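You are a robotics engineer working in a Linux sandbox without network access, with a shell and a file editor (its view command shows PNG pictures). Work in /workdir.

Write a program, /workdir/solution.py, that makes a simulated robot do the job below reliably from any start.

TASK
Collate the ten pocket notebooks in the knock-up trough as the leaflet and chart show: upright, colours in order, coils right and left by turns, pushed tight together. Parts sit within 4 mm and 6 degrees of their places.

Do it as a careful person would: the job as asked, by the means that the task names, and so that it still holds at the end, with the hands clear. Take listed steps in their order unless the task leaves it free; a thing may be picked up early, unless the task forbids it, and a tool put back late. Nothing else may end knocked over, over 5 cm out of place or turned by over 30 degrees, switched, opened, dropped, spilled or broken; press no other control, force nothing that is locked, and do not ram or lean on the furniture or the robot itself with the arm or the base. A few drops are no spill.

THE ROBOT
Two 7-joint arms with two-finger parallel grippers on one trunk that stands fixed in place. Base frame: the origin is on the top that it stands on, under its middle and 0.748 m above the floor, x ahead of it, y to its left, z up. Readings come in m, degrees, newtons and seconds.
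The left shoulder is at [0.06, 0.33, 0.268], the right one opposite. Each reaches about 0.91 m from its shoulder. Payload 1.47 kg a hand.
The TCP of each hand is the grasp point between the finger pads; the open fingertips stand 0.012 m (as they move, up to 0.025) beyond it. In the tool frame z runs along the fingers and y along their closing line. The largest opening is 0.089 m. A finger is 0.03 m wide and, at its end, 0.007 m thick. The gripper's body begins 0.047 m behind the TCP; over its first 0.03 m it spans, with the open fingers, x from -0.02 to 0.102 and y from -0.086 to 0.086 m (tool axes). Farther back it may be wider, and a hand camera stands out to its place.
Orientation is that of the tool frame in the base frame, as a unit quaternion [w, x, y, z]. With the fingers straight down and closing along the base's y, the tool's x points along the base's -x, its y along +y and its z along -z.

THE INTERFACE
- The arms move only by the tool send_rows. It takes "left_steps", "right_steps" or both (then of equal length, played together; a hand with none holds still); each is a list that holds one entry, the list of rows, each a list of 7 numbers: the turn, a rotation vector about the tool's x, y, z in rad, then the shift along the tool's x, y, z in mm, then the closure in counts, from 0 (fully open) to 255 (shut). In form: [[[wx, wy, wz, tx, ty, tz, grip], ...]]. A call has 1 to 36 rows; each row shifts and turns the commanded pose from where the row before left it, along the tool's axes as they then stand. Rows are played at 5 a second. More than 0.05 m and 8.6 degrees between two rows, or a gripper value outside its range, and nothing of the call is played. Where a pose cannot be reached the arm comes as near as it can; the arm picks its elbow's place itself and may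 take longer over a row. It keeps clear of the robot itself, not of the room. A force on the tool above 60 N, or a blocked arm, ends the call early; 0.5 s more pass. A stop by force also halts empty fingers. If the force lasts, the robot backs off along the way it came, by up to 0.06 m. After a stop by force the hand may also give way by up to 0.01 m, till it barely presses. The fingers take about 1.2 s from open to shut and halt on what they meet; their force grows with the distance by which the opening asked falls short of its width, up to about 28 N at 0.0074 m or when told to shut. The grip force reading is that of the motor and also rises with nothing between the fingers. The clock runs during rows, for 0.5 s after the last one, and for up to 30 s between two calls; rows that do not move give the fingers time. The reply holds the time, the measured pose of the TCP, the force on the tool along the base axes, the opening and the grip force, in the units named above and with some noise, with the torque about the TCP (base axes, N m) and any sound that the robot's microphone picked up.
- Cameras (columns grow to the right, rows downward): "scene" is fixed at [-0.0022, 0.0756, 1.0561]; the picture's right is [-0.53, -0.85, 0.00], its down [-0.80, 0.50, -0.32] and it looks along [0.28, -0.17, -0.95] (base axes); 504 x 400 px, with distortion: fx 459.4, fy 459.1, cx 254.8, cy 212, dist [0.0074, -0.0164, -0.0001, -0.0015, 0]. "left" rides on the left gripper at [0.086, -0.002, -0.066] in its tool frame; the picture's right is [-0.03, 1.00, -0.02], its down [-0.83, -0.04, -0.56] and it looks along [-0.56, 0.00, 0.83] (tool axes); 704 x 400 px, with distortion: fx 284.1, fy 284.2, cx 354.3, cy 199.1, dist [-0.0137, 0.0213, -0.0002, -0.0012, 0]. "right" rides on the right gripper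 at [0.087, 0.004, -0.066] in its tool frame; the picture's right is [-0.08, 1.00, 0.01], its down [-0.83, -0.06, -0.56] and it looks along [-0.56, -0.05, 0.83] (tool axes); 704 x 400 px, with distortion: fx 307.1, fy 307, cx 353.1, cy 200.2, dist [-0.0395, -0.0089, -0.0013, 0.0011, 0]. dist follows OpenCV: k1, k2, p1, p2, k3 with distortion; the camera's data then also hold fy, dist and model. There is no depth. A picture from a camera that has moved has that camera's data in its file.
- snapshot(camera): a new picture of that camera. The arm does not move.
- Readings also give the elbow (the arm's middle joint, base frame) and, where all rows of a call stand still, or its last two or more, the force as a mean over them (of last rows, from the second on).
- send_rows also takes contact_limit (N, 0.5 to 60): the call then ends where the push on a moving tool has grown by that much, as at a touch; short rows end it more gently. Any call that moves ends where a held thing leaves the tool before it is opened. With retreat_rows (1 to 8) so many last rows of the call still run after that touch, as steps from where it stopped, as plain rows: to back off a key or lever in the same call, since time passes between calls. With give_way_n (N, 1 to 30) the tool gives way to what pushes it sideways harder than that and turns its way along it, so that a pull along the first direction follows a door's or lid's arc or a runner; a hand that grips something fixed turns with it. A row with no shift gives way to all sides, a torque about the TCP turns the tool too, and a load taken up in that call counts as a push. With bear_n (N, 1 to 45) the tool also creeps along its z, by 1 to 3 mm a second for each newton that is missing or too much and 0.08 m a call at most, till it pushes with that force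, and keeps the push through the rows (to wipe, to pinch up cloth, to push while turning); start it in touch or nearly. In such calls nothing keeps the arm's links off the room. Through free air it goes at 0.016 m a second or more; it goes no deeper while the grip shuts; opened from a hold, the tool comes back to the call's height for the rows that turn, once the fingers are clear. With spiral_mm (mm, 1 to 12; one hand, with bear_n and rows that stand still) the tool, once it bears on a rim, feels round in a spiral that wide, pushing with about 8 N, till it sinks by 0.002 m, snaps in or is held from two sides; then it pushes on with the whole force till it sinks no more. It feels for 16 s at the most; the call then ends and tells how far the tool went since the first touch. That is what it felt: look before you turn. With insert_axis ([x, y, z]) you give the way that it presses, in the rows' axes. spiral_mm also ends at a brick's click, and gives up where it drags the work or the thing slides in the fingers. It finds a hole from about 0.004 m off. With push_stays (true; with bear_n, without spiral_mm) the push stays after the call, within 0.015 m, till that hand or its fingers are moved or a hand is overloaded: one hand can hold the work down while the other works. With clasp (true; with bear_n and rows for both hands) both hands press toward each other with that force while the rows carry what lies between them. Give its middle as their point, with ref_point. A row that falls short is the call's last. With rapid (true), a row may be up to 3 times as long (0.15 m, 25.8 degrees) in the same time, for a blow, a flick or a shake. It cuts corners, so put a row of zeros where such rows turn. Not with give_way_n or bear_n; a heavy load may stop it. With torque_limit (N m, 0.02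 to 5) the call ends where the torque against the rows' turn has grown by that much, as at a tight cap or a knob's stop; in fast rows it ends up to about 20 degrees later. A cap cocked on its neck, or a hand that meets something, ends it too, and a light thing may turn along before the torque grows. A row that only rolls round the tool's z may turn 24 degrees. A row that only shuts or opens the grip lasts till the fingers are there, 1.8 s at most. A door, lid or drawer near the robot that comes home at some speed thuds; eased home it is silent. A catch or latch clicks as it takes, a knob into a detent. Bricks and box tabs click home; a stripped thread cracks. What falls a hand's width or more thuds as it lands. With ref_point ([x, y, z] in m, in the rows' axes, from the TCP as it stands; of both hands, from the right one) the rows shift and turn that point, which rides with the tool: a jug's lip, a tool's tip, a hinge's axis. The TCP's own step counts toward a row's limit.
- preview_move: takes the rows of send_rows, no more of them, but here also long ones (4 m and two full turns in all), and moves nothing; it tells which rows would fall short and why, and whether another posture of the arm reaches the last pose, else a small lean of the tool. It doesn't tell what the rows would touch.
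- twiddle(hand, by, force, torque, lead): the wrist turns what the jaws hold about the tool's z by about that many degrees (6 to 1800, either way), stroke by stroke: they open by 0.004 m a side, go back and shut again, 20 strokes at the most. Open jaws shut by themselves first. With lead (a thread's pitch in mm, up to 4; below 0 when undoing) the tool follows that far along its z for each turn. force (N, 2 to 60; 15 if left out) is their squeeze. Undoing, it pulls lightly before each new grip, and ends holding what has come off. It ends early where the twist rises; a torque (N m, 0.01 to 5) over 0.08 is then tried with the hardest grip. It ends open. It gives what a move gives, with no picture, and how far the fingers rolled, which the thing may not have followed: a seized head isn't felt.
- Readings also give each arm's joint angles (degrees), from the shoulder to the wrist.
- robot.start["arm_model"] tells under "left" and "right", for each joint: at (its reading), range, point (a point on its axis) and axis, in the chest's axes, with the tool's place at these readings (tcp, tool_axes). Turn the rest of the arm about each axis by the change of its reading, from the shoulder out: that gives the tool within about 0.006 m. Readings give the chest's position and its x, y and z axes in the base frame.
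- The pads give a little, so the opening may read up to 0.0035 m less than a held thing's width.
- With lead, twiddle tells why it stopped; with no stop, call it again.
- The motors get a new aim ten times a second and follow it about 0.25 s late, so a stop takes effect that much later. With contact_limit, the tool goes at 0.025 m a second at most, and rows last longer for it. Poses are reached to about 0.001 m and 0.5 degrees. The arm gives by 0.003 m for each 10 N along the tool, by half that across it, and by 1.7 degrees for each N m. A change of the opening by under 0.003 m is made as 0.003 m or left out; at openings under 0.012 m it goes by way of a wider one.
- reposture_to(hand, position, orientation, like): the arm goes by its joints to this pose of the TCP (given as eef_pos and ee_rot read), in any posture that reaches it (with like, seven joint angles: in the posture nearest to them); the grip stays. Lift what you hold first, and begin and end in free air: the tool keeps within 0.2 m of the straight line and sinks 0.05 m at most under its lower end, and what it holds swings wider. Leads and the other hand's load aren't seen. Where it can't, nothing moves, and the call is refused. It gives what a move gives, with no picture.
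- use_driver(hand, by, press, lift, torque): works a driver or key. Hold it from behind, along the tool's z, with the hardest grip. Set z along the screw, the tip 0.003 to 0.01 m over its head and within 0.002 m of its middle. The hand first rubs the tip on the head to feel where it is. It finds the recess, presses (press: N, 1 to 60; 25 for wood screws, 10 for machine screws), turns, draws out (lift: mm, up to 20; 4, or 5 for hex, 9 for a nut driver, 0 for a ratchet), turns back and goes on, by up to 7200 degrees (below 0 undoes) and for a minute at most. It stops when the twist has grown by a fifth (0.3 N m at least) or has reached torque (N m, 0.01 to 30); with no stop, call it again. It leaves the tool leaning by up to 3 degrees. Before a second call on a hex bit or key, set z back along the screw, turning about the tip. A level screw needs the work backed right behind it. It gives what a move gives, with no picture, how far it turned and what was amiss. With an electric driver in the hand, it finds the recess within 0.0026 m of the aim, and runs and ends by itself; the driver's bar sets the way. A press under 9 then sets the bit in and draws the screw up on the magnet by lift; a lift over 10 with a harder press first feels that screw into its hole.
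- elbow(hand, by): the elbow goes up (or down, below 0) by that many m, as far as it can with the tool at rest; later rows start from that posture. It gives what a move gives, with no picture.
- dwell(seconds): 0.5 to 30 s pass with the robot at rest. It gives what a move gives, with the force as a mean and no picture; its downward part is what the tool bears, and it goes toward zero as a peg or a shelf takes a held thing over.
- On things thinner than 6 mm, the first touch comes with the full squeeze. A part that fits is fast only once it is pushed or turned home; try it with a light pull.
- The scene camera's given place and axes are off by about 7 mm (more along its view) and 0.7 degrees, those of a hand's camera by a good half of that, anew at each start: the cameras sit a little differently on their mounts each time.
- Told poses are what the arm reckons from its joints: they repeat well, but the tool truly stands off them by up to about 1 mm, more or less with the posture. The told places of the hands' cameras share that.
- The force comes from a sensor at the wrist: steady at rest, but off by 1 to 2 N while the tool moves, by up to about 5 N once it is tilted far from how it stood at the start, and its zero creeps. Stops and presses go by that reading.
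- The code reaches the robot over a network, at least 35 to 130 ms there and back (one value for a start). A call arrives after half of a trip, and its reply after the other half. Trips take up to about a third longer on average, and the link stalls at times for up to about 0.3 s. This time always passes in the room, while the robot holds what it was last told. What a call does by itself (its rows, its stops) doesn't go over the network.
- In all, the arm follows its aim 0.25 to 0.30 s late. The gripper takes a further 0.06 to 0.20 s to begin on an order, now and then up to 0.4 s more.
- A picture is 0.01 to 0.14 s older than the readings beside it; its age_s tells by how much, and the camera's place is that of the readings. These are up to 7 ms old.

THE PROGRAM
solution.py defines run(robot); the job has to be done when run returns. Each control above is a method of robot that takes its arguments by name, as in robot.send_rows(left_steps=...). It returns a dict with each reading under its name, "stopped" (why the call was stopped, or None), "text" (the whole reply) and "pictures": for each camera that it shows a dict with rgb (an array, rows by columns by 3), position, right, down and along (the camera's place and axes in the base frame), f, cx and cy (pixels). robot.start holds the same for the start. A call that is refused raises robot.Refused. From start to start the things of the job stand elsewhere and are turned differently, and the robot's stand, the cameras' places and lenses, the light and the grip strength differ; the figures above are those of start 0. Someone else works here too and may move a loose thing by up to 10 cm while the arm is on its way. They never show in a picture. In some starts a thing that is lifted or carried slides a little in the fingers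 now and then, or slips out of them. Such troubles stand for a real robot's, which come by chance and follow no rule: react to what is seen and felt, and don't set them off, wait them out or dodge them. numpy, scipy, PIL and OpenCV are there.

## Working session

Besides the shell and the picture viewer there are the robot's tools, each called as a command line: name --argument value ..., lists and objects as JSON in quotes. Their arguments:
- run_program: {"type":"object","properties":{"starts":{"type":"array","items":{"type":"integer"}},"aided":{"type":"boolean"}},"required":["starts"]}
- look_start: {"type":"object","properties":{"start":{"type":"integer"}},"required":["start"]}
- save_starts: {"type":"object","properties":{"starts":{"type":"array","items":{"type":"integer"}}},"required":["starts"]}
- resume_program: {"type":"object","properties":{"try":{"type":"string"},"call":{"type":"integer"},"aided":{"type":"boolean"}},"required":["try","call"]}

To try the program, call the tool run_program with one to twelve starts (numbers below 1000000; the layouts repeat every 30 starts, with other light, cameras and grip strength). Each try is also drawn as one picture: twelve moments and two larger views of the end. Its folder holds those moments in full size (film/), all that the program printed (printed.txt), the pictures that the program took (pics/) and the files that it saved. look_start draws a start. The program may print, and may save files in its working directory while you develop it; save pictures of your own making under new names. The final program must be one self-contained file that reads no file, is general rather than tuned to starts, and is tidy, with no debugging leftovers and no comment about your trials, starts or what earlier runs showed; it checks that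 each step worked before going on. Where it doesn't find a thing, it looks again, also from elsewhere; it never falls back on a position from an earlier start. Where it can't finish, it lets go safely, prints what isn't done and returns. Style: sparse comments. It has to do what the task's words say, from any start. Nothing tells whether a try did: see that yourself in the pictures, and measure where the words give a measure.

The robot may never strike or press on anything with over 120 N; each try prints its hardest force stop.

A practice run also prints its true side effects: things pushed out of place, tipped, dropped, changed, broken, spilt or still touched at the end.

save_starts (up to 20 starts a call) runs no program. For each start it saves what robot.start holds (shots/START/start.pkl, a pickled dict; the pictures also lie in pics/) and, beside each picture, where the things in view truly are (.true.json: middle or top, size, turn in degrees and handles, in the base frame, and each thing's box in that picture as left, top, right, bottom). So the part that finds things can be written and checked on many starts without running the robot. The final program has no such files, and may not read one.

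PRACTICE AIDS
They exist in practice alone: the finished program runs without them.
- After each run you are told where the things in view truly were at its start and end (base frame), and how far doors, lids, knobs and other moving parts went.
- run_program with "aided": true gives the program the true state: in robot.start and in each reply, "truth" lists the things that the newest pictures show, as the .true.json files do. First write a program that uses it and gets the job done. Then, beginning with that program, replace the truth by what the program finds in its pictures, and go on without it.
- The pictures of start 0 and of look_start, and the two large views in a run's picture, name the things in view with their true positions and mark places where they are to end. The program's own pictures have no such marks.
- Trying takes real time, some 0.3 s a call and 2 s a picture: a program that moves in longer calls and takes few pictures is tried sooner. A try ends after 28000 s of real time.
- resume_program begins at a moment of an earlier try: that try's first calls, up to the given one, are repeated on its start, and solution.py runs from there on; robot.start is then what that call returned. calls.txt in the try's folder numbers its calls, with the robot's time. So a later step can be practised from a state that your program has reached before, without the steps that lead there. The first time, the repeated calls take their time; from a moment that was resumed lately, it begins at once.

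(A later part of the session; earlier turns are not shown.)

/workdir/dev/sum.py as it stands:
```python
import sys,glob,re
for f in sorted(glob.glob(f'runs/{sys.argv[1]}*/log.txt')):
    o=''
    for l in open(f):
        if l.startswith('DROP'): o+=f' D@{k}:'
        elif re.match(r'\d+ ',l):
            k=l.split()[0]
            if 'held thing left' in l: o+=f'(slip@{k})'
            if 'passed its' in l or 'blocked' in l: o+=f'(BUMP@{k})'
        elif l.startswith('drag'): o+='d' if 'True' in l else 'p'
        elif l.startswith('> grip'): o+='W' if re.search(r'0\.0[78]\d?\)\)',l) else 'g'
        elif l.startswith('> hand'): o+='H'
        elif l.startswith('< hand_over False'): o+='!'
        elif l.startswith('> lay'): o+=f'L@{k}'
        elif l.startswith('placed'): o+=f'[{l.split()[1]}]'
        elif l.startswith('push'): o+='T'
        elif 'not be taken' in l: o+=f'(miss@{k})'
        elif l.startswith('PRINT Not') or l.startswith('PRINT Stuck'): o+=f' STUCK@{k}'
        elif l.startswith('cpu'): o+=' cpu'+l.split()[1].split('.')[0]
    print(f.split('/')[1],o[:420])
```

run_program --starts '[60,62,68,72,74,85,27,28,29,46]' --aided true

```text
start 60: the program ran to its end; ended at 408 s after 239 calls; force stops 0; side effects: none; picture: runs/026_start60/film.png
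truly, at the start (base frame, m): pocket notebook middle [0.308, 0.08, 0.066], turned -97.0 degrees; pocket notebook middle [0.348, 0.076, 0.066], turned -97.0 degrees; pocket notebook middle [0.389, 0.071, 0.066], turned -97.0 degrees; pocket notebook middle [0.227, 0.09, 0.066], turned -97.0 degrees; pocket notebook middle [0.181, -0.308, 0.066], turned -97.0 degrees; pocket notebook middle [0.222, -0.312, 0.066], turned -97.0 degrees; pocket notebook middle [0.262, -0.317, 0.066], turned -97.0 degrees; pocket notebook middle [0.303, -0.322, 0.066], turned -97.0 degrees; pocket notebook middle [0.267, 0.085, 0.066], turned -97.0 degrees; pocket notebook middle [0.344, -0.326, 0.066], turned -97.0 degrees; collating chart middle [0.525, -0.372, 0.196], turned -97.0 degrees; leaflet middle [0.573, 0.045, 0.201], turned -97.0 degrees
truly, at the end (base frame, m): pocket notebook middle [0.331, -0.124, 0.077], turned 83.0 degrees; pocket notebook middle [0.324, -0.124, 0.08], turned -97.0 degrees; pocket notebook middle [0.316, -0.121, 0.083], turned 83.0 degrees; pocket notebook middle [0.309, -0.121, 0.086], turned -97.0 degrees; pocket notebook middle [0.301, -0.121, 0.089], turned 83.0 degrees; pocket notebook middle [0.293, -0.118, 0.091], turned -97.0 degrees; pocket notebook middle [0.286, -0.12, 0.094], turned 83.0 degrees; pocket notebook middle [0.278, -0.117, 0.097], turned -97.0 degrees; pocket notebook middle [0.27, -0.118, 0.1], turned 83.0 degrees; pocket notebook middle [0.262, -0.116, 0.103], turned -97.0 degrees

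start 62: the program ran to its end; ended at 394 s after 221 calls; force stops 0; side effects: none; picture: runs/026_start62/film.png
truly, at the start (base frame, m): pocket notebook middle [0.35, 0.139, 0.062], turned -97.0 degrees; pocket notebook middle [0.388, 0.135, 0.062], turned -97.0 degrees; pocket notebook middle [0.426, 0.13, 0.062], turned -97.0 degrees; pocket notebook middle [0.275, 0.148, 0.062], turned -97.0 degrees; pocket notebook middle [0.226, -0.249, 0.062], turned -97.0 degrees; pocket notebook middle [0.264, -0.253, 0.062], turned -97.0 degrees; pocket notebook middle [0.301, -0.258, 0.062], turned -97.0 degrees; pocket notebook middle [0.339, -0.262, 0.062], turned -97.0 degrees; pocket notebook middle [0.313, 0.144, 0.062], turned -97.0 degrees; pocket notebook middle [0.377, -0.267, 0.062], turned -97.0 degrees; collating chart middle [0.564, -0.315, 0.204], turned -97.0 degrees; leaflet middle [0.615, 0.099, 0.203], turned -95.0 degrees
truly, at the end (base frame, m): pocket notebook middle [0.368, -0.066, 0.073], turned 83.0 degrees; pocket notebook middle [0.361, -0.064, 0.076], turned -97.0 degrees; pocket notebook middle [0.354, -0.064, 0.079], turned 83.0 degrees; pocket notebook middle [0.347, -0.061, 0.081], turned -97.0 degrees; pocket notebook middle [0.339, -0.062, 0.084], turned 83.0 degrees; pocket notebook middle [0.332, -0.06, 0.086], turned -97.0 degrees; pocket notebook middle [0.325, -0.059, 0.089], turned 83.0 degrees; pocket notebook middle [0.318, -0.058, 0.092], turned -97.0 degrees; pocket notebook middle [0.311, -0.059, 0.094], turned 83.0 degrees; pocket notebook middle [0.304, -0.057, 0.097], turned -97.0 degrees

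start 68: the program ran to its end; ended at 442 s after 257 calls; force stops 0; side effects: none; picture: runs/026_start68/film.png
truly, at the start (base frame, m): pocket notebook middle [0.317, 0.049, 0.065], turned -94.0 degrees; pocket notebook middle [0.358, 0.046, 0.065], turned -94.0 degrees; pocket notebook middle [0.399, 0.043, 0.065], turned -94.0 degrees; pocket notebook middle [0.235, 0.054, 0.065], turned -94.0 degrees; pocket notebook middle [0.21, -0.345, 0.065], turned -94.0 degrees; pocket notebook middle [0.251, -0.348, 0.065], turned -94.0 degrees; pocket notebook middle [0.292, -0.351, 0.065], turned -94.0 degrees; pocket notebook middle [0.332, -0.353, 0.065], turned -94.0 degrees; pocket notebook middle [0.276, 0.051, 0.065], turned -94.0 degrees; pocket notebook middle [0.373, -0.356, 0.065], turned -94.0 degrees; collating chart middle [0.567, -0.384, 0.193], turned -94.0 degrees; leaflet middle [0.583, 0.027, 0.202], turned -94.0 degrees
truly, at the end (base frame, m): pocket notebook middle [0.351, -0.152, 0.076], turned 86.0 degrees; pocket notebook middle [0.343, -0.153, 0.079], turned -94.0 degrees; pocket notebook middle [0.336, -0.152, 0.082], turned 86.0 degrees; pocket notebook middle [0.328, -0.152, 0.085], turned -94.0 degrees; pocket notebook middle [0.32, -0.15, 0.088], turned 86.0 degrees; pocket notebook middle [0.313, -0.151, 0.09], turned -94.0 degrees; pocket notebook middle [0.305, -0.151, 0.093], turned 86.0 degrees; pocket notebook middle [0.297, -0.149, 0.096], turned -94.0 degrees; pocket notebook middle [0.29, -0.15, 0.099], turned 86.0 degrees; pocket notebook middle [0.282, -0.15, 0.102], turned -94.0 degrees

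start 72: the program ran to its end; ended at 567 s after 302 calls; force stops 0; side effects: none; picture: runs/026_start72/film.png
truly, at the start (base frame, m): pocket notebook middle [0.296, 0.076, 0.069], turned -96.0 degrees; pocket notebook middle [0.335, 0.072, 0.069], turned -96.0 degrees; pocket notebook middle [0.375, 0.068, 0.069], turned -96.0 degrees; pocket notebook middle [0.217, 0.084, 0.069], turned -96.0 degrees; pocket notebook middle [0.178, -0.314, 0.069], turned -96.0 degrees; pocket notebook middle [0.217, -0.318, 0.069], turned -96.0 degrees; pocket notebook middle [0.257, -0.322, 0.069], turned -96.0 degrees; pocket notebook middle [0.296, -0.326, 0.069], turned -96.0 degrees; pocket notebook middle [0.256, 0.08, 0.069], turned -96.0 degrees; pocket notebook middle [0.336, -0.33, 0.069], turned -96.0 degrees; collating chart middle [0.523, -0.373, 0.202], turned -96.0 degrees; leaflet middle [0.564, 0.045, 0.216], turned -96.0 degrees
truly, at the end (base frame, m): pocket notebook middle [0.324, -0.129, 0.081], turned 84.0 degrees; pocket notebook middle [0.317, -0.129, 0.084], turned -96.0 degrees; pocket notebook middle [0.31, -0.128, 0.086], turned 84.0 degrees; pocket notebook middle [0.302, -0.125, 0.089], turned -96.0 degrees; pocket notebook middle [0.295, -0.124, 0.092], turned 84.0 degrees; pocket notebook middle [0.287, -0.126, 0.094], turned -96.0 degrees; pocket notebook middle [0.28, -0.124, 0.097], turned 84.0 degrees; pocket notebook middle [0.273, -0.122, 0.1], turned -96.0 degrees; pocket notebook middle [0.265, -0.122, 0.103], turned 84.0 degrees; pocket notebook middle [0.257, -0.122, 0.105], turned -96.0 degrees

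start 74: the program ran to its end; ended at 447 s after 249 calls; force stops 0; side effects: none; picture: runs/026_start74/film.png
truly, at the start (base frame, m): pocket notebook middle [0.163, 0.182, 0.07], turned -58.0 degrees; pocket notebook middle [0.197, 0.203, 0.07], turned -58.0 degrees; pocket notebook middle [0.231, 0.224, 0.07], turned -58.0 degrees; pocket notebook middle [0.095, 0.139, 0.07], turned -58.0 degrees; pocket notebook middle [0.306, -0.2, 0.07], turned -58.0 degrees; pocket notebook middle [0.34, -0.179, 0.07], turned -58.0 degrees; pocket notebook middle [0.374, -0.158, 0.07], turned -58.0 degrees; pocket notebook middle [0.408, -0.137, 0.07], turned -58.0 degrees; pocket notebook middle [0.129, 0.161, 0.07], turned -58.0 degrees; pocket notebook middle [0.442, -0.116, 0.07], turned -58.0 degrees; leaflet middle [0.396, 0.32, 0.215], turned -58.0 degrees; collating chart middle [0.617, -0.037, 0.204], turned -58.0 degrees
truly, at the end (base frame, m): pocket notebook middle [0.311, 0.037, 0.082], turned 122.0 degrees; pocket notebook middle [0.304, 0.033, 0.084], turned -58.0 degrees; pocket notebook middle [0.298, 0.029, 0.087], turned 122.0 degrees; pocket notebook middle [0.291, 0.026, 0.09], turned -58.0 degrees; pocket notebook middle [0.285, 0.021, 0.093], turned 122.0 degrees; pocket notebook middle [0.278, 0.018, 0.095], turned -58.0 degrees; pocket notebook middle [0.272, 0.014, 0.098], turned 122.0 degrees; pocket notebook middle [0.265, 0.011, 0.101], turned -58.0 degrees; pocket notebook middle [0.259, 0.006, 0.104], turned 122.0 degrees; pocket notebook middle [0.252, 0.003, 0.106], turned -58.0 degrees

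start 85: the program ran to its end; ended at 624 s after 322 calls; force stops 0; side effects: none; picture: runs/026_start85/film.png
truly, at the start (base frame, m): pocket notebook middle [0.144, 0.161, 0.069], turned -54.0 degrees; pocket notebook middle [0.176, 0.184, 0.069], turned -54.0 degrees; pocket notebook middle [0.208, 0.208, 0.069], turned -54.0 degrees; pocket notebook middle [0.08, 0.113, 0.069], turned -54.0 degrees; pocket notebook middle [0.317, -0.209, 0.069], turned -54.0 degrees; pocket notebook middle [0.349, -0.185, 0.069], turned -54.0 degrees; pocket notebook middle [0.381, -0.162, 0.069], turned -54.0 degrees; pocket notebook middle [0.414, -0.138, 0.069], turned -54.0 degrees; pocket notebook middle [0.112, 0.137, 0.069], turned -54.0 degrees; pocket notebook middle [0.446, -0.114, 0.069], turned -54.0 degrees; leaflet middle [0.367, 0.315, 0.203], turned -53.0 degrees; collating chart middle [0.606, -0.02, 0.202], turned -52.0 degrees
truly, at the end (base frame, m): pocket notebook middle [0.299, 0.027, 0.08], turned 126.0 degrees; pocket notebook middle [0.294, 0.022, 0.083], turned -54.0 degrees; pocket notebook middle [0.288, 0.017, 0.086], turned 126.0 degrees; pocket notebook middle [0.281, 0.014, 0.089], turned -54.0 degrees; pocket notebook middle [0.276, 0.008, 0.091], turned 126.0 degrees; pocket notebook middle [0.27, 0.004, 0.094], turned -54.0 degrees; pocket notebook middle [0.264, 0.0, 0.097], turned 126.0 degrees; pocket notebook middle [0.258, -0.005, 0.1], turned -54.0 degrees; pocket notebook middle [0.251, -0.008, 0.102], turned 126.0 degrees; pocket notebook middle [0.245, -0.013, 0.105], turned -54.0 degrees

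start 27: the program ran to its end; ended at 440 s after 253 calls; force stops 0; side effects: none; picture: runs/026_start27/film.png
truly, at the start (base frame, m): pocket notebook middle [0.34, 0.085, 0.067], turned -90.0 degrees; pocket notebook middle [0.379, 0.085, 0.067], turned -90.0 degrees; pocket notebook middle [0.417, 0.085, 0.067], turned -90.0 degrees; pocket notebook middle [0.263, 0.084, 0.067], turned -90.0 degrees; pocket notebook middle [0.264, -0.316, 0.067], turned -90.0 degrees; pocket notebook middle [0.303, -0.316, 0.067], turned -90.0 degrees; pocket notebook middle [0.341, -0.315, 0.067], turned -90.0 degrees; pocket notebook middle [0.38, -0.315, 0.067], turned -90.0 degrees; pocket notebook middle [0.302, 0.084, 0.067], turned -90.0 degrees; pocket notebook middle [0.418, -0.315, 0.067], turned -90.0 degrees; collating chart middle [0.611, -0.317, 0.203], turned -89.0 degrees; leaflet middle [0.601, 0.089, 0.196], turned -91.0 degrees
truly, at the end (base frame, m): pocket notebook middle [0.385, -0.116, 0.078], turned 90.0 degrees; pocket notebook middle [0.378, -0.115, 0.081], turned -90.0 degrees; pocket notebook middle [0.37, -0.116, 0.084], turned 90.0 degrees; pocket notebook middle [0.363, -0.115, 0.086], turned -90.0 degrees; pocket notebook middle [0.356, -0.116, 0.089], turned 90.0 degrees; pocket notebook middle [0.349, -0.115, 0.092], turned -90.0 degrees; pocket notebook middle [0.341, -0.115, 0.094], turned 90.0 degrees; pocket notebook middle [0.334, -0.115, 0.097], turned -90.0 degrees; pocket notebook middle [0.327, -0.115, 0.1], turned 90.0 degrees; pocket notebook middle [0.319, -0.114, 0.102], turned -90.0 degrees

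start 28: the program ran to its end; ended at 403 s after 226 calls; force stops 0; side effects: none; picture: runs/026_start28/film.png
truly, at the start (base frame, m): pocket notebook middle [0.367, 0.23, 0.061], turned -104.0 degrees; pocket notebook middle [0.404, 0.221, 0.061], turned -104.0 degrees; pocket notebook middle [0.441, 0.212, 0.061], turned -104.0 degrees; pocket notebook middle [0.293, 0.248, 0.061], turned -104.0 degrees; pocket notebook middle [0.197, -0.14, 0.061], turned -104.0 degrees; pocket notebook middle [0.234, -0.149, 0.061], turned -104.0 degrees; pocket notebook middle [0.271, -0.158, 0.061], turned -104.0 degrees; pocket notebook middle [0.308, -0.167, 0.061], turned -104.0 degrees; pocket notebook middle [0.33, 0.239, 0.061], turned -104.0 degrees; pocket notebook middle [0.345, -0.177, 0.061], turned -104.0 degrees; leaflet middle [0.62, 0.154, 0.201], turned -105.0 degrees; collating chart middle [0.524, -0.239, 0.194], turned -104.0 degrees
truly, at the end (base frame, m): pocket notebook middle [0.361, 0.024, 0.072], turned 76.0 degrees; pocket notebook middle [0.354, 0.028, 0.075], turned -104.0 degrees; pocket notebook middle [0.347, 0.028, 0.077], turned 76.0 degrees; pocket notebook middle [0.34, 0.031, 0.08], turned -104.0 degrees; pocket notebook middle [0.333, 0.031, 0.082], turned 76.0 degrees; pocket notebook middle [0.326, 0.034, 0.085], turned -104.0 degrees; pocket notebook middle [0.319, 0.035, 0.088], turned 76.0 degrees; pocket notebook middle [0.313, 0.038, 0.09], turned -104.0 degrees; pocket notebook middle [0.305, 0.038, 0.093], turned 76.0 degrees; pocket notebook middle [0.298, 0.041, 0.096], turned -104.0 degrees

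start 29: the program ran to its end; ended at 398 s after 221 calls; force stops 0; side effects: none; picture: runs/026_start29/film.png
truly, at the start (base frame, m): pocket notebook middle [0.389, 0.173, 0.073], turned -103.0 degrees; pocket notebook middle [0.43, 0.164, 0.073], turned -103.0 degrees; pocket notebook middle [0.47, 0.155, 0.073], turned -103.0 degrees; pocket notebook middle [0.307, 0.192, 0.073], turned -103.0 degrees; pocket notebook middle [0.219, -0.198, 0.073], turned -103.0 degrees; pocket notebook middle [0.26, -0.208, 0.073], turned -103.0 degrees; pocket notebook middle [0.301, -0.217, 0.073], turned -103.0 degrees; pocket notebook middle [0.341, -0.226, 0.073], turned -103.0 degrees; pocket notebook middle [0.348, 0.183, 0.073], turned -103.0 degrees; pocket notebook middle [0.382, -0.235, 0.073], turned -103.0 degrees; collating chart middle [0.555, -0.28, 0.196], turned -105.0 degrees; leaflet middle [0.647, 0.119, 0.198], turned -103.0 degrees
truly, at the end (base frame, m): pocket notebook middle [0.394, -0.035, 0.085], turned 77.0 degrees; pocket notebook middle [0.387, -0.032, 0.088], turned -103.0 degrees; pocket notebook middle [0.379, -0.03, 0.09], turned 77.0 degrees; pocket notebook middle [0.372, -0.027, 0.093], turned -103.0 degrees; pocket notebook middle [0.364, -0.026, 0.096], turned 77.0 degrees; pocket notebook middle [0.356, -0.024, 0.099], turned -103.0 degrees; pocket notebook middle [0.348, -0.024, 0.102], turned 77.0 degrees; pocket notebook middle [0.341, -0.021, 0.105], turned -103.0 degrees; pocket notebook middle [0.333, -0.019, 0.108], turned 77.0 degrees; pocket notebook middle [0.325, -0.017, 0.11], turned -103.0 degrees

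start 46: the program ran to its end; ended at 369 s after 215 calls; force stops 0; side effects: none; picture: runs/026_start46/film.png
truly, at the start (base frame, m): pocket notebook middle [0.235, 0.254, 0.068], turned -76.0 degrees; pocket notebook middle [0.272, 0.263, 0.068], turned -76.0 degrees; pocket notebook middle [0.31, 0.273, 0.068], turned -76.0 degrees; pocket notebook middle [0.159, 0.235, 0.068], turned -76.0 degrees; pocket notebook middle [0.256, -0.153, 0.068], turned -76.0 degrees; pocket notebook middle [0.293, -0.144, 0.068], turned -76.0 degrees; pocket notebook middle [0.331, -0.134, 0.068], turned -76.0 degrees; pocket notebook middle [0.369, -0.125, 0.068], turned -76.0 degrees; pocket notebook middle [0.197, 0.244, 0.068], turned -76.0 degrees; pocket notebook middle [0.407, -0.116, 0.068], turned -76.0 degrees; leaflet middle [0.495, 0.313, 0.211], turned -76.0 degrees; collating chart middle [0.597, -0.094, 0.216], turned -76.0 degrees
truly, at the end (base frame, m): pocket notebook middle [0.326, 0.069, 0.079], turned 104.0 degrees; pocket notebook middle [0.319, 0.068, 0.082], turned -76.0 degrees; pocket notebook middle [0.312, 0.067, 0.085], turned 104.0 degrees; pocket notebook middle [0.305, 0.065, 0.087], turned -76.0 degrees; pocket notebook middle [0.297, 0.064, 0.09], turned 104.0 degrees; pocket notebook middle [0.29, 0.062, 0.093], turned -76.0 degrees; pocket notebook middle [0.283, 0.06, 0.095], turned 104.0 degrees; pocket notebook middle [0.276, 0.059, 0.098], turned -76.0 degrees; pocket notebook middle [0.269, 0.056, 0.101], turned 104.0 degrees; pocket notebook middle [0.261, 0.056, 0.103], turned -76.0 degrees
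```

```bash
cd /workdir && cat final.sh && python3 dev/sum.py 026 2>&1 | tail -60
```

```text
cd /workdir; cat src/*.py | grep -v '^ *log(' > solution.py; python3 -m py_compile solution.py && wc -l solution.py; awk 'length>120{print FILENAME": "FNR}' solution.py; grep -n 'log(' solution.py | grep -v np.log
026_start27 g[0]g[1]Tg[2]g[3]g[4]g[5]g[6]g[7]g(slip@193)g[8]g[9]T cpu29
026_start28 g[0]g[1]Tg[2]g[3]g[4]g[5]g[6]g[7]g[8]g[9]T cpu18
026_start29 g[0]g[1]g[2]g[3]g[4]g[5]g[6]g[7]g[8]g[9]T cpu24
026_start46 g[0]g[1]g[2]g[3]g[4]g[5]g[6]g[7]g[8]g[9]T cpu12
026_start60 g[0]g[1]g[2]g[3]g[4]g[5]g[6]g[7]g[8]g[9]T cpu28
026_start62 g[0]g[1]g[2]g[3]g[4]g[5]g[6]g[7]g[8]g[9]T cpu25
026_start68 g[0]g[1]g[2]g[3]g[4]g[5]g[6]g[7]g[8]g[9]T cpu19
026_start72 g(slip@23)g[0]g[1]g(slip@77)g[2]g[3]g(slip@155)g[4]g[5]g[6]g[7]g[8]g[9]T cpu59
026_start74 g[0]g[1]g[2]g[3]g(slip@118)g[4]g[5]g[6]g[7]g[8]g[9]T cpu32
026_start85 g[0]g[1]g[2]g[3]g[4]g[5]g[6]g[7]gHgH(slip@210)dW(slip@257)WHg[8]g[9]T cpu73
```

```bash
cd /workdir && sh final.sh && wc solution.py && cat solution.py | sed -n 1,520p
```

```text
1390 solution.py
```

```bash
cd /workdir && wc solution.py && sed -n 1,480p solution.py
```

```text
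 1390  8389 71242 solution.py
"""Collate ten pocket notebooks in the knock-up trough, in the order of the chart.

Frames (metres, 4x4 matrices):
  bench     midway between the racks, level with their plates; x to the boards, y left, z up
  trough    where floor and back board meet; x into the board, z up along it
  notebook  its middle; x from front cover to back cover, y to the coil, z to its head
"""
import collections
import contextlib
import functools
import itertools

import cv2
import numpy as np
from scipy.optimize import linear_sum_assignment
from scipy.spatial.transform import Rotation

X, Y, Z = np.eye(3)
inv = np.linalg.inv
norm = np.linalg.norm


# ---------------------------------------------------------------- geometry

def unit(v):
    v = np.asarray(v, float)
    return v / np.maximum(norm(v, axis=-1, keepdims=True), 1e-12)


def frame(origin=(0, 0, 0), axes=np.eye(3)):
    m = np.eye(4)
    m[:3, :3], m[:3, 3] = axes, origin
    return m


def turn(axis, degrees):
    return frame(axes=cv2.Rodrigues(np.radians(degrees) * np.asarray(axis, float))[0])


def nudge(change):
    """The frame for a shift (3 numbers) and a rotation vector (3 more)."""
    return frame(change[:3], cv2.Rodrigues(np.array(change[3:6], float))[0])


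def apply(m, points):
    return np.asarray(points, float) @ m[:3, :3].T + m[:3, 3]


def difference(a, b):
    """Shift and rotation vector from a to b, in a's axes."""
    d = inv(a) @ b
    return d[:3, 3], Rotation.from_matrix(d[:3, :3]).as_rotvec()


def between(a, b, step, degrees=8.0):
    """Poses on the straight way from a to b, b among them."""
    shift, spin = difference(a, b)
    n = int(max(norm(shift) / step, np.degrees(norm(spin)) / degrees)) + 1
    return [a @ nudge(np.r_[shift, spin] * (i + 1) / n) for i in range(n)]


def facing(origin, z, y):
    """The frame with this z axis whose y axis is as near to `y` as can be."""
    x = unit(np.cross(y, z))
    return frame(origin, np.array([x, np.cross(unit(z), x), unit(z)]).T)


def lattice(*ticks):
    return np.stack(np.meshgrid(*ticks, indexing="ij"), -1).reshape(-1, len(ticks))


class Box:
    def __init__(self, kind, pose, xs, ys, zs, padding=0.0, hues=None):
        limits = np.sort(np.array([xs, ys, zs], float))
        self.kind, self.padding, self.hues = kind, padding, hues
        self.pose = pose @ frame(limits.mean(1))
        self.half = (limits[:, 1] - limits[:, 0]) / 2

    def local(self, points):
        return (points - self.pose[:3, 3]) @ self.pose[:3, :3]

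    def distance(self, points):
        d = np.abs(self.local(points)) - self.half
        return norm(np.maximum(d, 0), axis=-1) + np.minimum(d.max(-1), 0) - self.padding

    def hit(self, origin, rays, grow=0.0):
        """How many ray lengths away each ray enters the box."""
        o, d = self.local(origin), rays @ self.pose[:3, :3] + 1e-12
        a, b = (-self.half - grow - o) / d, (self.half + grow - o) / d
        near, far = np.minimum(a, b).max(-1), np.maximum(a, b).min(-1)
        return np.where((near < far) & (near > 0), near, np.inf)

    def edges(self, step):
        """Spots along the twelve edges, in half sizes, and each one's direction."""
        spots, directions = [], []
        for axis in range(3):
            n = max(1, round(2 * self.half[axis] / step))
            ticks = [(-1, 1)] * 3
            ticks[axis] = (np.arange(n) + 0.5) * 2 / n - 1
            spots.append(lattice(*ticks))
            directions += [np.eye(3)[axis]] * 4 * n
        return np.vstack(spots), np.array(directions)

    def skin(self, step):
        points = lattice(*[np.linspace(-1, 1, int(2 * h / step) + 2) for h in self.half])
        return apply(self.pose, points[np.abs(points).max(1) == 1] * self.half)


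def on_boxes(boxes, owner, spots):
    poses, halves = np.array([box.pose for box in boxes])[owner], np.array([box.half for box in boxes])[owner]
    return np.einsum("nij,nj->ni", poses[:, :3, :3], spots * halves) + poses[:, :3, 3]


def clearance(points, boxes, radii=0.0):
    """The least distance from the balls to the boxes; exact up to 0.05 m."""
    middle = points.mean(0)
    spread = np.max(norm(points - middle, axis=1) + radii) + 0.05
    return min([np.min(box.distance(points) - radii) for box in boxes
                if box.distance(middle) < spread] + [0.05])


# ---------------------------------------------------------------- shapes

RACK_Y, LANE_Y = 0.2, 0.096
SLOTS_X = (-80, -40, 0, 40, 80)
TROUGH_TILT = 20.0
CHART_TILT = 35.5
WOOD, COVER = "wood", "cover"
WOOD_HUES = (30, 40)


class Bench:
    """The fixtures and the room. Sizes are in mm at scale 1; pose and scale are measured."""

    def __init__(self, pose, scale):
        self.pose, self.scale = pose, scale
        self.mm = mm = scale / 1000
        self.thick, self.wide, self.high = 8 * mm, 79 * mm, 124 * mm
        self.trough = pose @ frame((29.5 * mm, 0, 13.3 * mm)) @ turn(Y, TROUGH_TILT)
        self.fixtures = [self.box(WOOD, self.trough, (0, 10), (-50.8, 50.8), (-9.5, 97.9)),
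                         self.box(WOOD, self.trough, (-104.2, 0), (-41.2, 41.2), (-9.5, 0))]
        for side in (1, -1):
            rack = pose @ frame((0, side * RACK_Y, 0))
            self.fixtures += [self.box(WOOD, self.trough, (-104.2, 0), (side * 46.2, side * 51.2), (-9.5, 52.4)),
                              self.box(WOOD, self.trough, (-104.2, 0), (side * 41.2, side * 48), (0, 44)),
                              self.box(WOOD, rack, (-105.8, 105.8), (-59, 59), (-9.6, -0.7))]
            self.fixtures += [self.box(WOOD, rack, (x - 9.6, x + 9.6), (-46, 46), (0, 31)) for x in SLOTS_X]
        self.boards = pose @ frame((0.165, 0, 0.062)) @ turn(Y, CHART_TILT)
        self.table = Box("table", pose, (-1, 1), (-1, 1), (-0.1, -10 * mm))
        self.room = [self.table,
                     self.box("steel", pose, (-85, 85), (-69.5, 69.5), (-10, -0.7)),
                     self.box("steel", pose, (-62, 25), (-42, 42), (-4, 8)),
                     self.box("steel", pose, (-62, -25), (-42, 42), (8, 28)),
                     Box("boards", pose, (0.166, 0.4), (-0.43, 0.43), (0.052, 0.064), padding=0.012),
                     Box("boards", self.boards, (0, 0.03), (-0.43, 0.43), (0.015, 0.36)),
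                     Box("shelves", pose, (-1.2, -0.58), (0.1, 0.8), (-1, 2)),
                     Box("wall", pose, (0.41, 0.6), (-2, 2), (-1, 2)),
                     Box("wall", pose, (-2, 2), (0.575, 0.8), (-1, 2))]
        self.room += [Box("boards", pose, (0.165, 0.4), (y - 0.012, y + 0.012), (-0.01, 0.04))
                      for y in (-0.42, 0, 0.42)]

    def box(self, kind, pose, *limits, hues=None):
        return Box(kind, pose, *np.multiply(limits, self.mm), hues=hues)

    def notebook(self, pose, hues=None):
        return self.box(COVER, pose, (-4, 4), (-39.5, 39.5), (-62, 62), hues=hues)

    def pages(self, pose):
        """A notebook without its coil."""
        return self.box(COVER, pose, (-4, 4), (-39.5, 36.3), (-62, 62))

    def slot(self, index, lean=0.0):
        """A notebook's pose in a slot, coil left; the left rack's come first."""
        pivot = frame((SLOTS_X[index % 5] * self.mm, RACK_Y if index < 5 else -RACK_Y, 15 * self.mm))
        return self.pose @ pivot @ turn(Y, lean) @ frame((0, 0, 47 * self.mm))

    def place(self, index, coil_side, lean=0.0, gap=0.0):
        """A notebook's place in the pack; with `lean`, tipped forward on its front foot."""
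        foot = self.trough @ frame((-(index + 1) * self.thick - gap, 0, 0))
        return foot @ turn(Y, -lean) @ frame((self.thick / 2, 0, self.high / 2)) @ turn(Z, 90 - 90 * coil_side)


def fingertip(opening):
    """How far the fingertips stand beyond the TCP."""
    return np.sqrt(0.055 ** 2 - (opening / 2 - 0.009) ** 2) - 0.030


def finger_boxes(tool, opening):
    tip, y = fingertip(opening), opening / 2
    parts = ((0.015, 0.007, 0, 0.018), (0.015, 0.011, 0.018, 0.029), (0.015, 0.019, 0.029, 0.042),
             (0.014, 0.034, 0.042, 0.066), (0.008, 0.053 - 0.09 * opening, 0.052, 0.09))
    return [Box("robot", tool, (-x, x), (side * y, side * (y + thick)), (tip - a, tip - b))
            for side in (1, -1) for x, thick, a, b in parts]


def body_boxes(tool):
    """The gripper's housing, its plug, the camera's bracket and the camera."""
    parts = (((-0.029, 0.029), 0.054, (-0.08, -0.044)), ((-0.038, 0.038), 0.054, (-0.175, -0.08)),
             ((-0.06, -0.038), 0.022, (-0.117, -0.076)), ((0.038, 0.07), 0.01, (-0.125, -0.083)),
             ((0.07, 0.122), 0.024, (-0.099, -0.051)))
    return [Box("robot", tool, xs, (-y, y), zs) for xs, y, zs in parts]


@functools.lru_cache(None)
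def hand_skin(opening):
    """Points all over the hand, in the tool's frame."""
    return np.vstack([box.skin(0.008) for box in finger_boxes(np.eye(4), opening)]
                     + [box.skin(0.014) for box in body_boxes(np.eye(4))])


# ---------------------------------------------------------------- pictures

Edges = collections.namedtuple("Edges", "owner spots across offset weight border")


def hue_and_saturation(rgb):
    rgb = np.asarray(rgb, np.float32)
    hsv = cv2.cvtColor(rgb.reshape(-1, 1, 3), cv2.COLOR_RGB2HSV).reshape(rgb.shape)
    return hsv[..., 0], hsv[..., 1] * hsv[..., 2] / (hsv[..., 2] + 8)


def hue_gap(a, b):
    return np.abs((a - b + 180) % 360 - 180)


def sample(image, pixels):
    flat = np.asarray(pixels, np.float32).reshape(-1, 2)
    padded = np.vstack([flat, np.zeros((1024 - len(flat) % 1024, 2), np.float32)])
    values = cv2.remap(image, padded.reshape(-1, 1024, 2), None, cv2.INTER_LINEAR,
                       borderMode=cv2.BORDER_REPLICATE)
    return values.reshape(len(padded), -1)[:len(flat)].reshape(pixels.shape[:-1] + image.shape[2:])


def camera_pose(data):
    axes = np.array([data["right"], data["down"], data["along"]]).T
    return frame(data["position"], Rotation.from_matrix(axes).as_matrix())


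def white_of(data):
    """The colour cast: the usual colour of the palest pixels."""
    rgb = cv2.blur(np.asarray(data["rgb"], np.float32), (5, 5))[::4, ::4].reshape(-1, 3)
    rgb = rgb[rgb.min(1) >= np.percentile(rgb.min(1), 60)]
    return np.median(rgb / rgb.mean(1, keepdims=True), 0)


class Picture:
    """A hand camera's picture, freed of distortion; `free` is where no finger is in it."""

    def __init__(self, data, tool, opening, mount_error, white):
        self.told = camera_pose(data)
        self.pose = self.told @ mount_error
        self.focal = np.array([data["f"], data.get("fy", data["f"])])
        self.centre = np.array([data["cx"], data["cy"]])
        rgb = np.asarray(data["rgb"], np.float32)
        self.size = np.array(rgb.shape[1::-1])
        k = np.array([[self.focal[0], 0, self.centre[0]], [0, self.focal[1], self.centre[1]], [0, 0, 1]])
        maps = cv2.initUndistortRectifyMap(k, np.array(data.get("dist", [0] * 5), float), None, k,
                                           rgb.shape[1::-1], cv2.CV_32FC1)
        rgb = np.clip(cv2.remap(rgb, *maps, cv2.INTER_CUBIC, borderMode=cv2.BORDER_REPLICATE), 0, 255)
        self.rgb = rgb / np.float32(white)
        self.brightness = np.percentile(self.rgb[::4, ::4].min(2), 80)
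        self.hue, self.saturation = hue_and_saturation(cv2.GaussianBlur(self.rgb, (0, 0), 0.7))
        self.tone = cv2.GaussianBlur(np.log(self.rgb + 0.3 * self.rgb.mean()), (0, 0), 0.6)
        free = cv2.remap(np.ones(rgb.shape[:2], np.uint8), *maps, cv2.INTER_NEAREST)
        for box in finger_boxes(tool, opening):
            cv2.fillConvexPoly(free, cv2.convexHull(self.project(box.skin(1)).astype(np.int32)), 0)
        self.free = cv2.erode(free, np.ones((9, 9), np.uint8), borderValue=0).astype(np.float32)

    @property
    def eye(self):
        return self.pose[:3, 3]

    def project(self, points, pose=None):
        pose = self.pose if pose is None else pose
        p = (points - pose[:3, 3]) @ pose[:3, :3]
        return p[..., :2] / np.maximum(p[..., 2:], 0.005) * self.focal + self.centre

    def rays(self, pixels):
        flat = (pixels - self.centre) / self.focal
        return unit(flat @ self.pose[:3, :2].T + self.pose[:3, 2])

    def sees(self, points, boxes, grow=-0.0004):
        seen = sample(self.free, self.project(points)) > 0.5
        for box in boxes:
            seen[seen] = box.hit(self.eye, points[seen] - self.eye, grow) > 1
        return seen

    def cast(self, pixels, boxes):
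        """For each pixel: the distance to the nearest box, its index and whether it is coloured there."""
        rays = self.rays(pixels)
        depths = np.array([box.hit(self.eye, rays) for box in boxes])
        depth, index = np.minimum(depths.min(0), 9), depths.argmin(0)
        coloured = np.zeros(len(pixels))
        for i, box in enumerate(boxes):
            mine = (index == i) & (depth < 9)
            if box.kind == WOOD:
                coloured[mine] = 1
            elif box.kind == COVER:
                spots = box.local(self.eye + rays[mine] * depth[mine, None])
                coloured[mine] = np.abs(spots[:, 0]) > box.half[0] - 1e-6
        return depth, index, coloured

    def find_edges(self, targets, boxes, reach):
        """Look up to `reach` pixels across the targets' visible edges for where they show.

        A wide search takes only borders of coloured against grey, the right way round.
        """
        edges = [box.edges(0.007) for box in targets]
        owner = np.repeat(np.arange(len(targets)), [len(spots) for spots, _ in edges])
        spots, directions = map(np.vstack, zip(*edges))
        seen = self.sees(on_boxes(targets, owner, spots), boxes)
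        owner, spots, directions = owner[seen], spots[seen], directions[seen]
        at = self.project(on_boxes(targets, owner, spots))
        along = unit(self.project(on_boxes(targets, owner, spots + 0.01 * directions)) - at)
        across = along[:, ::-1] * [1, -1]
        contrast = self.cast(at + 0.7 * across, boxes)[2] - self.cast(at - 0.7 * across, boxes)[2]
        offsets = np.arange(-reach - 1.5, reach + 1.6, 0.5)
        line = at[:, None] + offsets[:, None] * across[:, None]

        def slopes(image):
            profile = np.mean([sample(image, line + d * along[:, None]) for d in (-2, 0, 2)], 0)
            return profile[:, 4:] - profile[:, :-4]

        slope = np.maximum(1.5 * contrast[:, None] * slopes(np.minimum(self.saturation, 0.6)), 0)
        if reach <= 3:
            slope = norm(slopes(self.tone), axis=2) * np.where(contrast[:, None], np.minimum(slope / 0.05, 1), 0.6)
        before, middle, after, offsets = slope[:, :-2], slope[:, 1:-1], slope[:, 2:], offsets[3:-3]
        peaks = middle * (middle >= before) * (middle > after)
        best = np.arange(len(at)), np.argmax(peaks * np.exp(-(offsets / reach) ** 2), 1)
        bend = np.minimum(before[best] - 2 * middle[best] + after[best], -1e-6)
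        offset = offsets[best[1]] + 0.25 * (before[best] - after[best]) / bend * (peaks[best] > 0)
        weight = np.clip((peaks[best] - 0.04) / 0.12, 0, 1)
        return Edges(owner, spots, across, offset, weight, contrast != 0)


def fit(pictures, model, others, start, spread, reaches):
    """Fit x so that the boxes of `model(x)` lie on the pictures' edges.

    `model` gives the boxes and the cameras' poses; `spread` is how far x is apt to lie from zero.
    Also gives the share of the coloured borders that then show where they should.
    """
    x = np.array(start, float)
    for reach in reaches:
        targets, cameras = model(x)
        for picture, camera in zip(pictures, cameras):
            picture.pose = camera
        found = [picture.find_edges(targets, targets + others, reach) for picture in pictures]
        edges = Edges(*map(np.concatenate, zip(*found)))

        def places(x):
            boxes, cameras = model(x)
            return np.sum(edges.across * np.vstack([p.project(on_boxes(boxes, e.owner, e.spots), camera)
                                                    for p, e, camera in zip(pictures, found, cameras)]), 1)

        slopes = (np.array([places(x + d) for d in np.eye(len(x)) * 1e-6]) - places(x)) / 1e-6
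        stiffness, change = np.diag(1 / np.square(spread)), np.zeros(len(x))
        for _ in range(8):
            trust = edges.weight / ((reach / 3) ** 2 + (edges.offset - change @ slopes) ** 2)
            change = np.linalg.solve(slopes * trust @ slopes.T + stiffness,
                                     slopes * trust @ edges.offset - stiffness @ x)
        x += change
    shown = (edges.weight > 0.3) & (np.abs(edges.offset) < 1.5)
    return x, shown[edges.border].sum() / max(edges.border.sum(), 12)


# ---------------------------------------------------------------- finding the bench

def resized(points, factor):
    """Points in the bench's frame, once racks and trough have grown about their own middles."""
    anchors = np.clip(np.round(points[:, 1:2] / RACK_Y), -1, 1) * RACK_Y * Y
    return anchors + factor * (points - anchors)


def guess_bench(picture):
    """Lay the model's coloured parts on the picture's, on ever finer grids."""
    colour = np.clip(picture.saturation * 8 - 2.4, -1, 1) * picture.free
    pixels = lattice(*[np.arange(4, n, 7.0) for n in picture.size])
    ahead = picture.rays(picture.centre)
    bench = Bench(frame(picture.eye - 0.75 * ahead * picture.eye[2] / ahead[2]), 1.0)
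    bench = Bench(frame(bench.pose[:3, 3] * (1, 1, 0)), 1.0)
    for step, count, factors in ((0.02, 10, [1]), (0.008, 6, (0.95, 1, 1.05)), (0.003, 4, (0.97, 1, 1.03))):
        books = [bench.pages(bench.slot(i)) for i in range(10)]
        depth, _, coloured = picture.cast(pixels, bench.fixtures + books + bench.room)
        points = apply(inv(bench.pose), picture.eye + depth[:, None] * picture.rays(pixels))
        near = np.all(np.abs(points) < (0.145, 0.33, 0.15), axis=1)
        blurred = cv2.GaussianBlur(colour, (0, 0), 250 * step)
        ticks = np.arange(-count, count + 1) * step
        shifts = lattice(ticks, ticks, [0])
        guesses = []
        for yaw, factor in itertools.product(ticks * 250, factors):
            pose = bench.pose @ turn(Z, yaw)
            spots = picture.project(shifts[:, None] + apply(pose, resized(points[near], factor)))
            scores = sample(blurred, spots) @ (2 * coloured[near] - 1)
            guesses.append((scores.max(), frame(shifts[scores.argmax()]) @ pose, bench.scale * factor))
        bench = Bench(*max(guesses, key=lambda g: g[0])[1:])
    return bench


def fit_bench(pictures, guess, reaches):
    """Fit the bench's pose and scale, the error of the camera's mount and each notebook's lean."""
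    def bench_at(x):
        return Bench(guess.pose @ nudge([*x[:3], 0, 0, x[3]]), guess.scale + x[4])

    def model(x):
        bench = bench_at(x)
        books = [bench.pages(bench.slot(i, lean)) for i, lean in enumerate(x[11:])]
        return bench.fixtures + books, [picture.told @ nudge(x[5:11]) for picture in pictures]

    spread = [0.05, 0.05, 0.004, 0.1, 0.05] + [0.002] * 6 + [1] * 10
    x, support = fit(pictures, model, guess.room, np.zeros(21), spread, reaches)
    return bench_at(x), nudge(x[5:11]), x[11:], support


def fit_notebook(pictures, bench, pose, others, reaches):
    def model(x):
        return [bench.pages(pose @ nudge(x))], [picture.pose for picture in pictures]

    x, support = fit(pictures, model, others, np.zeros(6), [0.002] * 3 + [0.04] * 3, reaches)
    return pose @ nudge(x), support


# ---------------------------------------------------------------- chart and covers

Entry = collections.namedtuple("Entry", "hues coil_side")


def read_chart(picture, bench):
    """The chart's entries in order, or None; `hues` are those of a cover's upper and lower part."""
    grid = lattice([0], np.arange(0.36, 0, -0.001), np.arange(0, -0.46, -0.001))[:, [0, 2, 1]]
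    pixels = picture.project(apply(bench.boards, grid)).reshape(360, 460, 2)
    flat = sample(picture.rgb, pixels)
    vivid = (sample(picture.saturation * picture.free, pixels) > 0.33).astype(np.uint8)
    stats = cv2.connectedComponentsWithStats(cv2.morphologyEx(vivid, cv2.MORPH_OPEN, np.ones((21, 21))))[2]
    patches = sorted([(x, y, w, h) for x, y, w, h, area in stats[1:]
                      if 25 < w < 65 and 40 < h < 95 and area > 0.7 * w * h], key=lambda p: p[1])
    if len(patches) != 10:
        return None
    entries = []
    for x, y, w, h in sorted(patches[:5]) + sorted(patches[5:]):
        patch = flat[y + 4:y + h - 4, x + 6:x + w - 6]
        hues = hue_and_saturation([patch[:h // 3].mean((0, 1)), patch[-h // 7:].mean((0, 1))])[0]
        beside_arrows = flat[np.r_[y:y + h // 3, y + h - h // 3:y + h]]
        left, right = beside_arrows[:, max(x - 4, 0):x].mean(), beside_arrows[:, x + w:x + w + 4].mean()
        entries.append(Entry(hues, 1 if left < right else -1))
    by_turns = all(a.coil_side != b.coil_side for a, b in zip(entries, entries[1:]))
    return entries if by_turns else None


def surface_colour(pictures, bench, pose, spots, normal, boxes):
    """The mean colour at a notebook's spots (mm), and how squarely and fully they were seen."""
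    points = apply(pose, spots * bench.mm)
    total, weight = np.zeros(3), 1e-6
    for picture in pictures:
        square = np.maximum(unit(picture.eye - points) @ pose[:3, :3] @ normal, 0)
        weights = square ** 3 * picture.sees(points, boxes, 0.001) / len(points)
        total += weights @ sample(picture.rgb, picture.project(points)) * 200 / picture.brightness
        weight += weights.sum()
    return total / weight, weight


def hue_mismatch(pictures, bench, pose, boxes, entries):
    """How far the cover that faces the robot is from each entry's hue; a back has the tones swapped."""
    back = int(pose[:3, 0] @ bench.pose[:3, 0] < 0)
    spots = lattice([8 * back - 4], np.linspace(-30, 26, 8), (52, 55, 58))
    colour, _ = surface_colour(pictures, bench, pose, spots, (2 * back - 1) * X, boxes)
    return hue_gap(hue_and_saturation(colour)[0], np.array([entry.hues[back] for entry in entries]))


def coil_evidence(pictures, bench, pose, boxes):
    """Above zero if the long edges look as this pose says: the coil dark, the pages white."""
    evidence = 0
    for y in (38.5, -39.5):
        spots = lattice((-1, 1), [y], np.linspace(-50, 50, 41))
        colour, seen = surface_colour(pictures, bench, pose, spots, np.sign(y) * Y, boxes)
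        evidence += np.sign(y) * min(seen / 0.05, 1) * np.clip(1 - colour.mean() / 125, -0.5, 0.5)
    return evidence


# ---------------------------------------------------------------- a notebook astray
```

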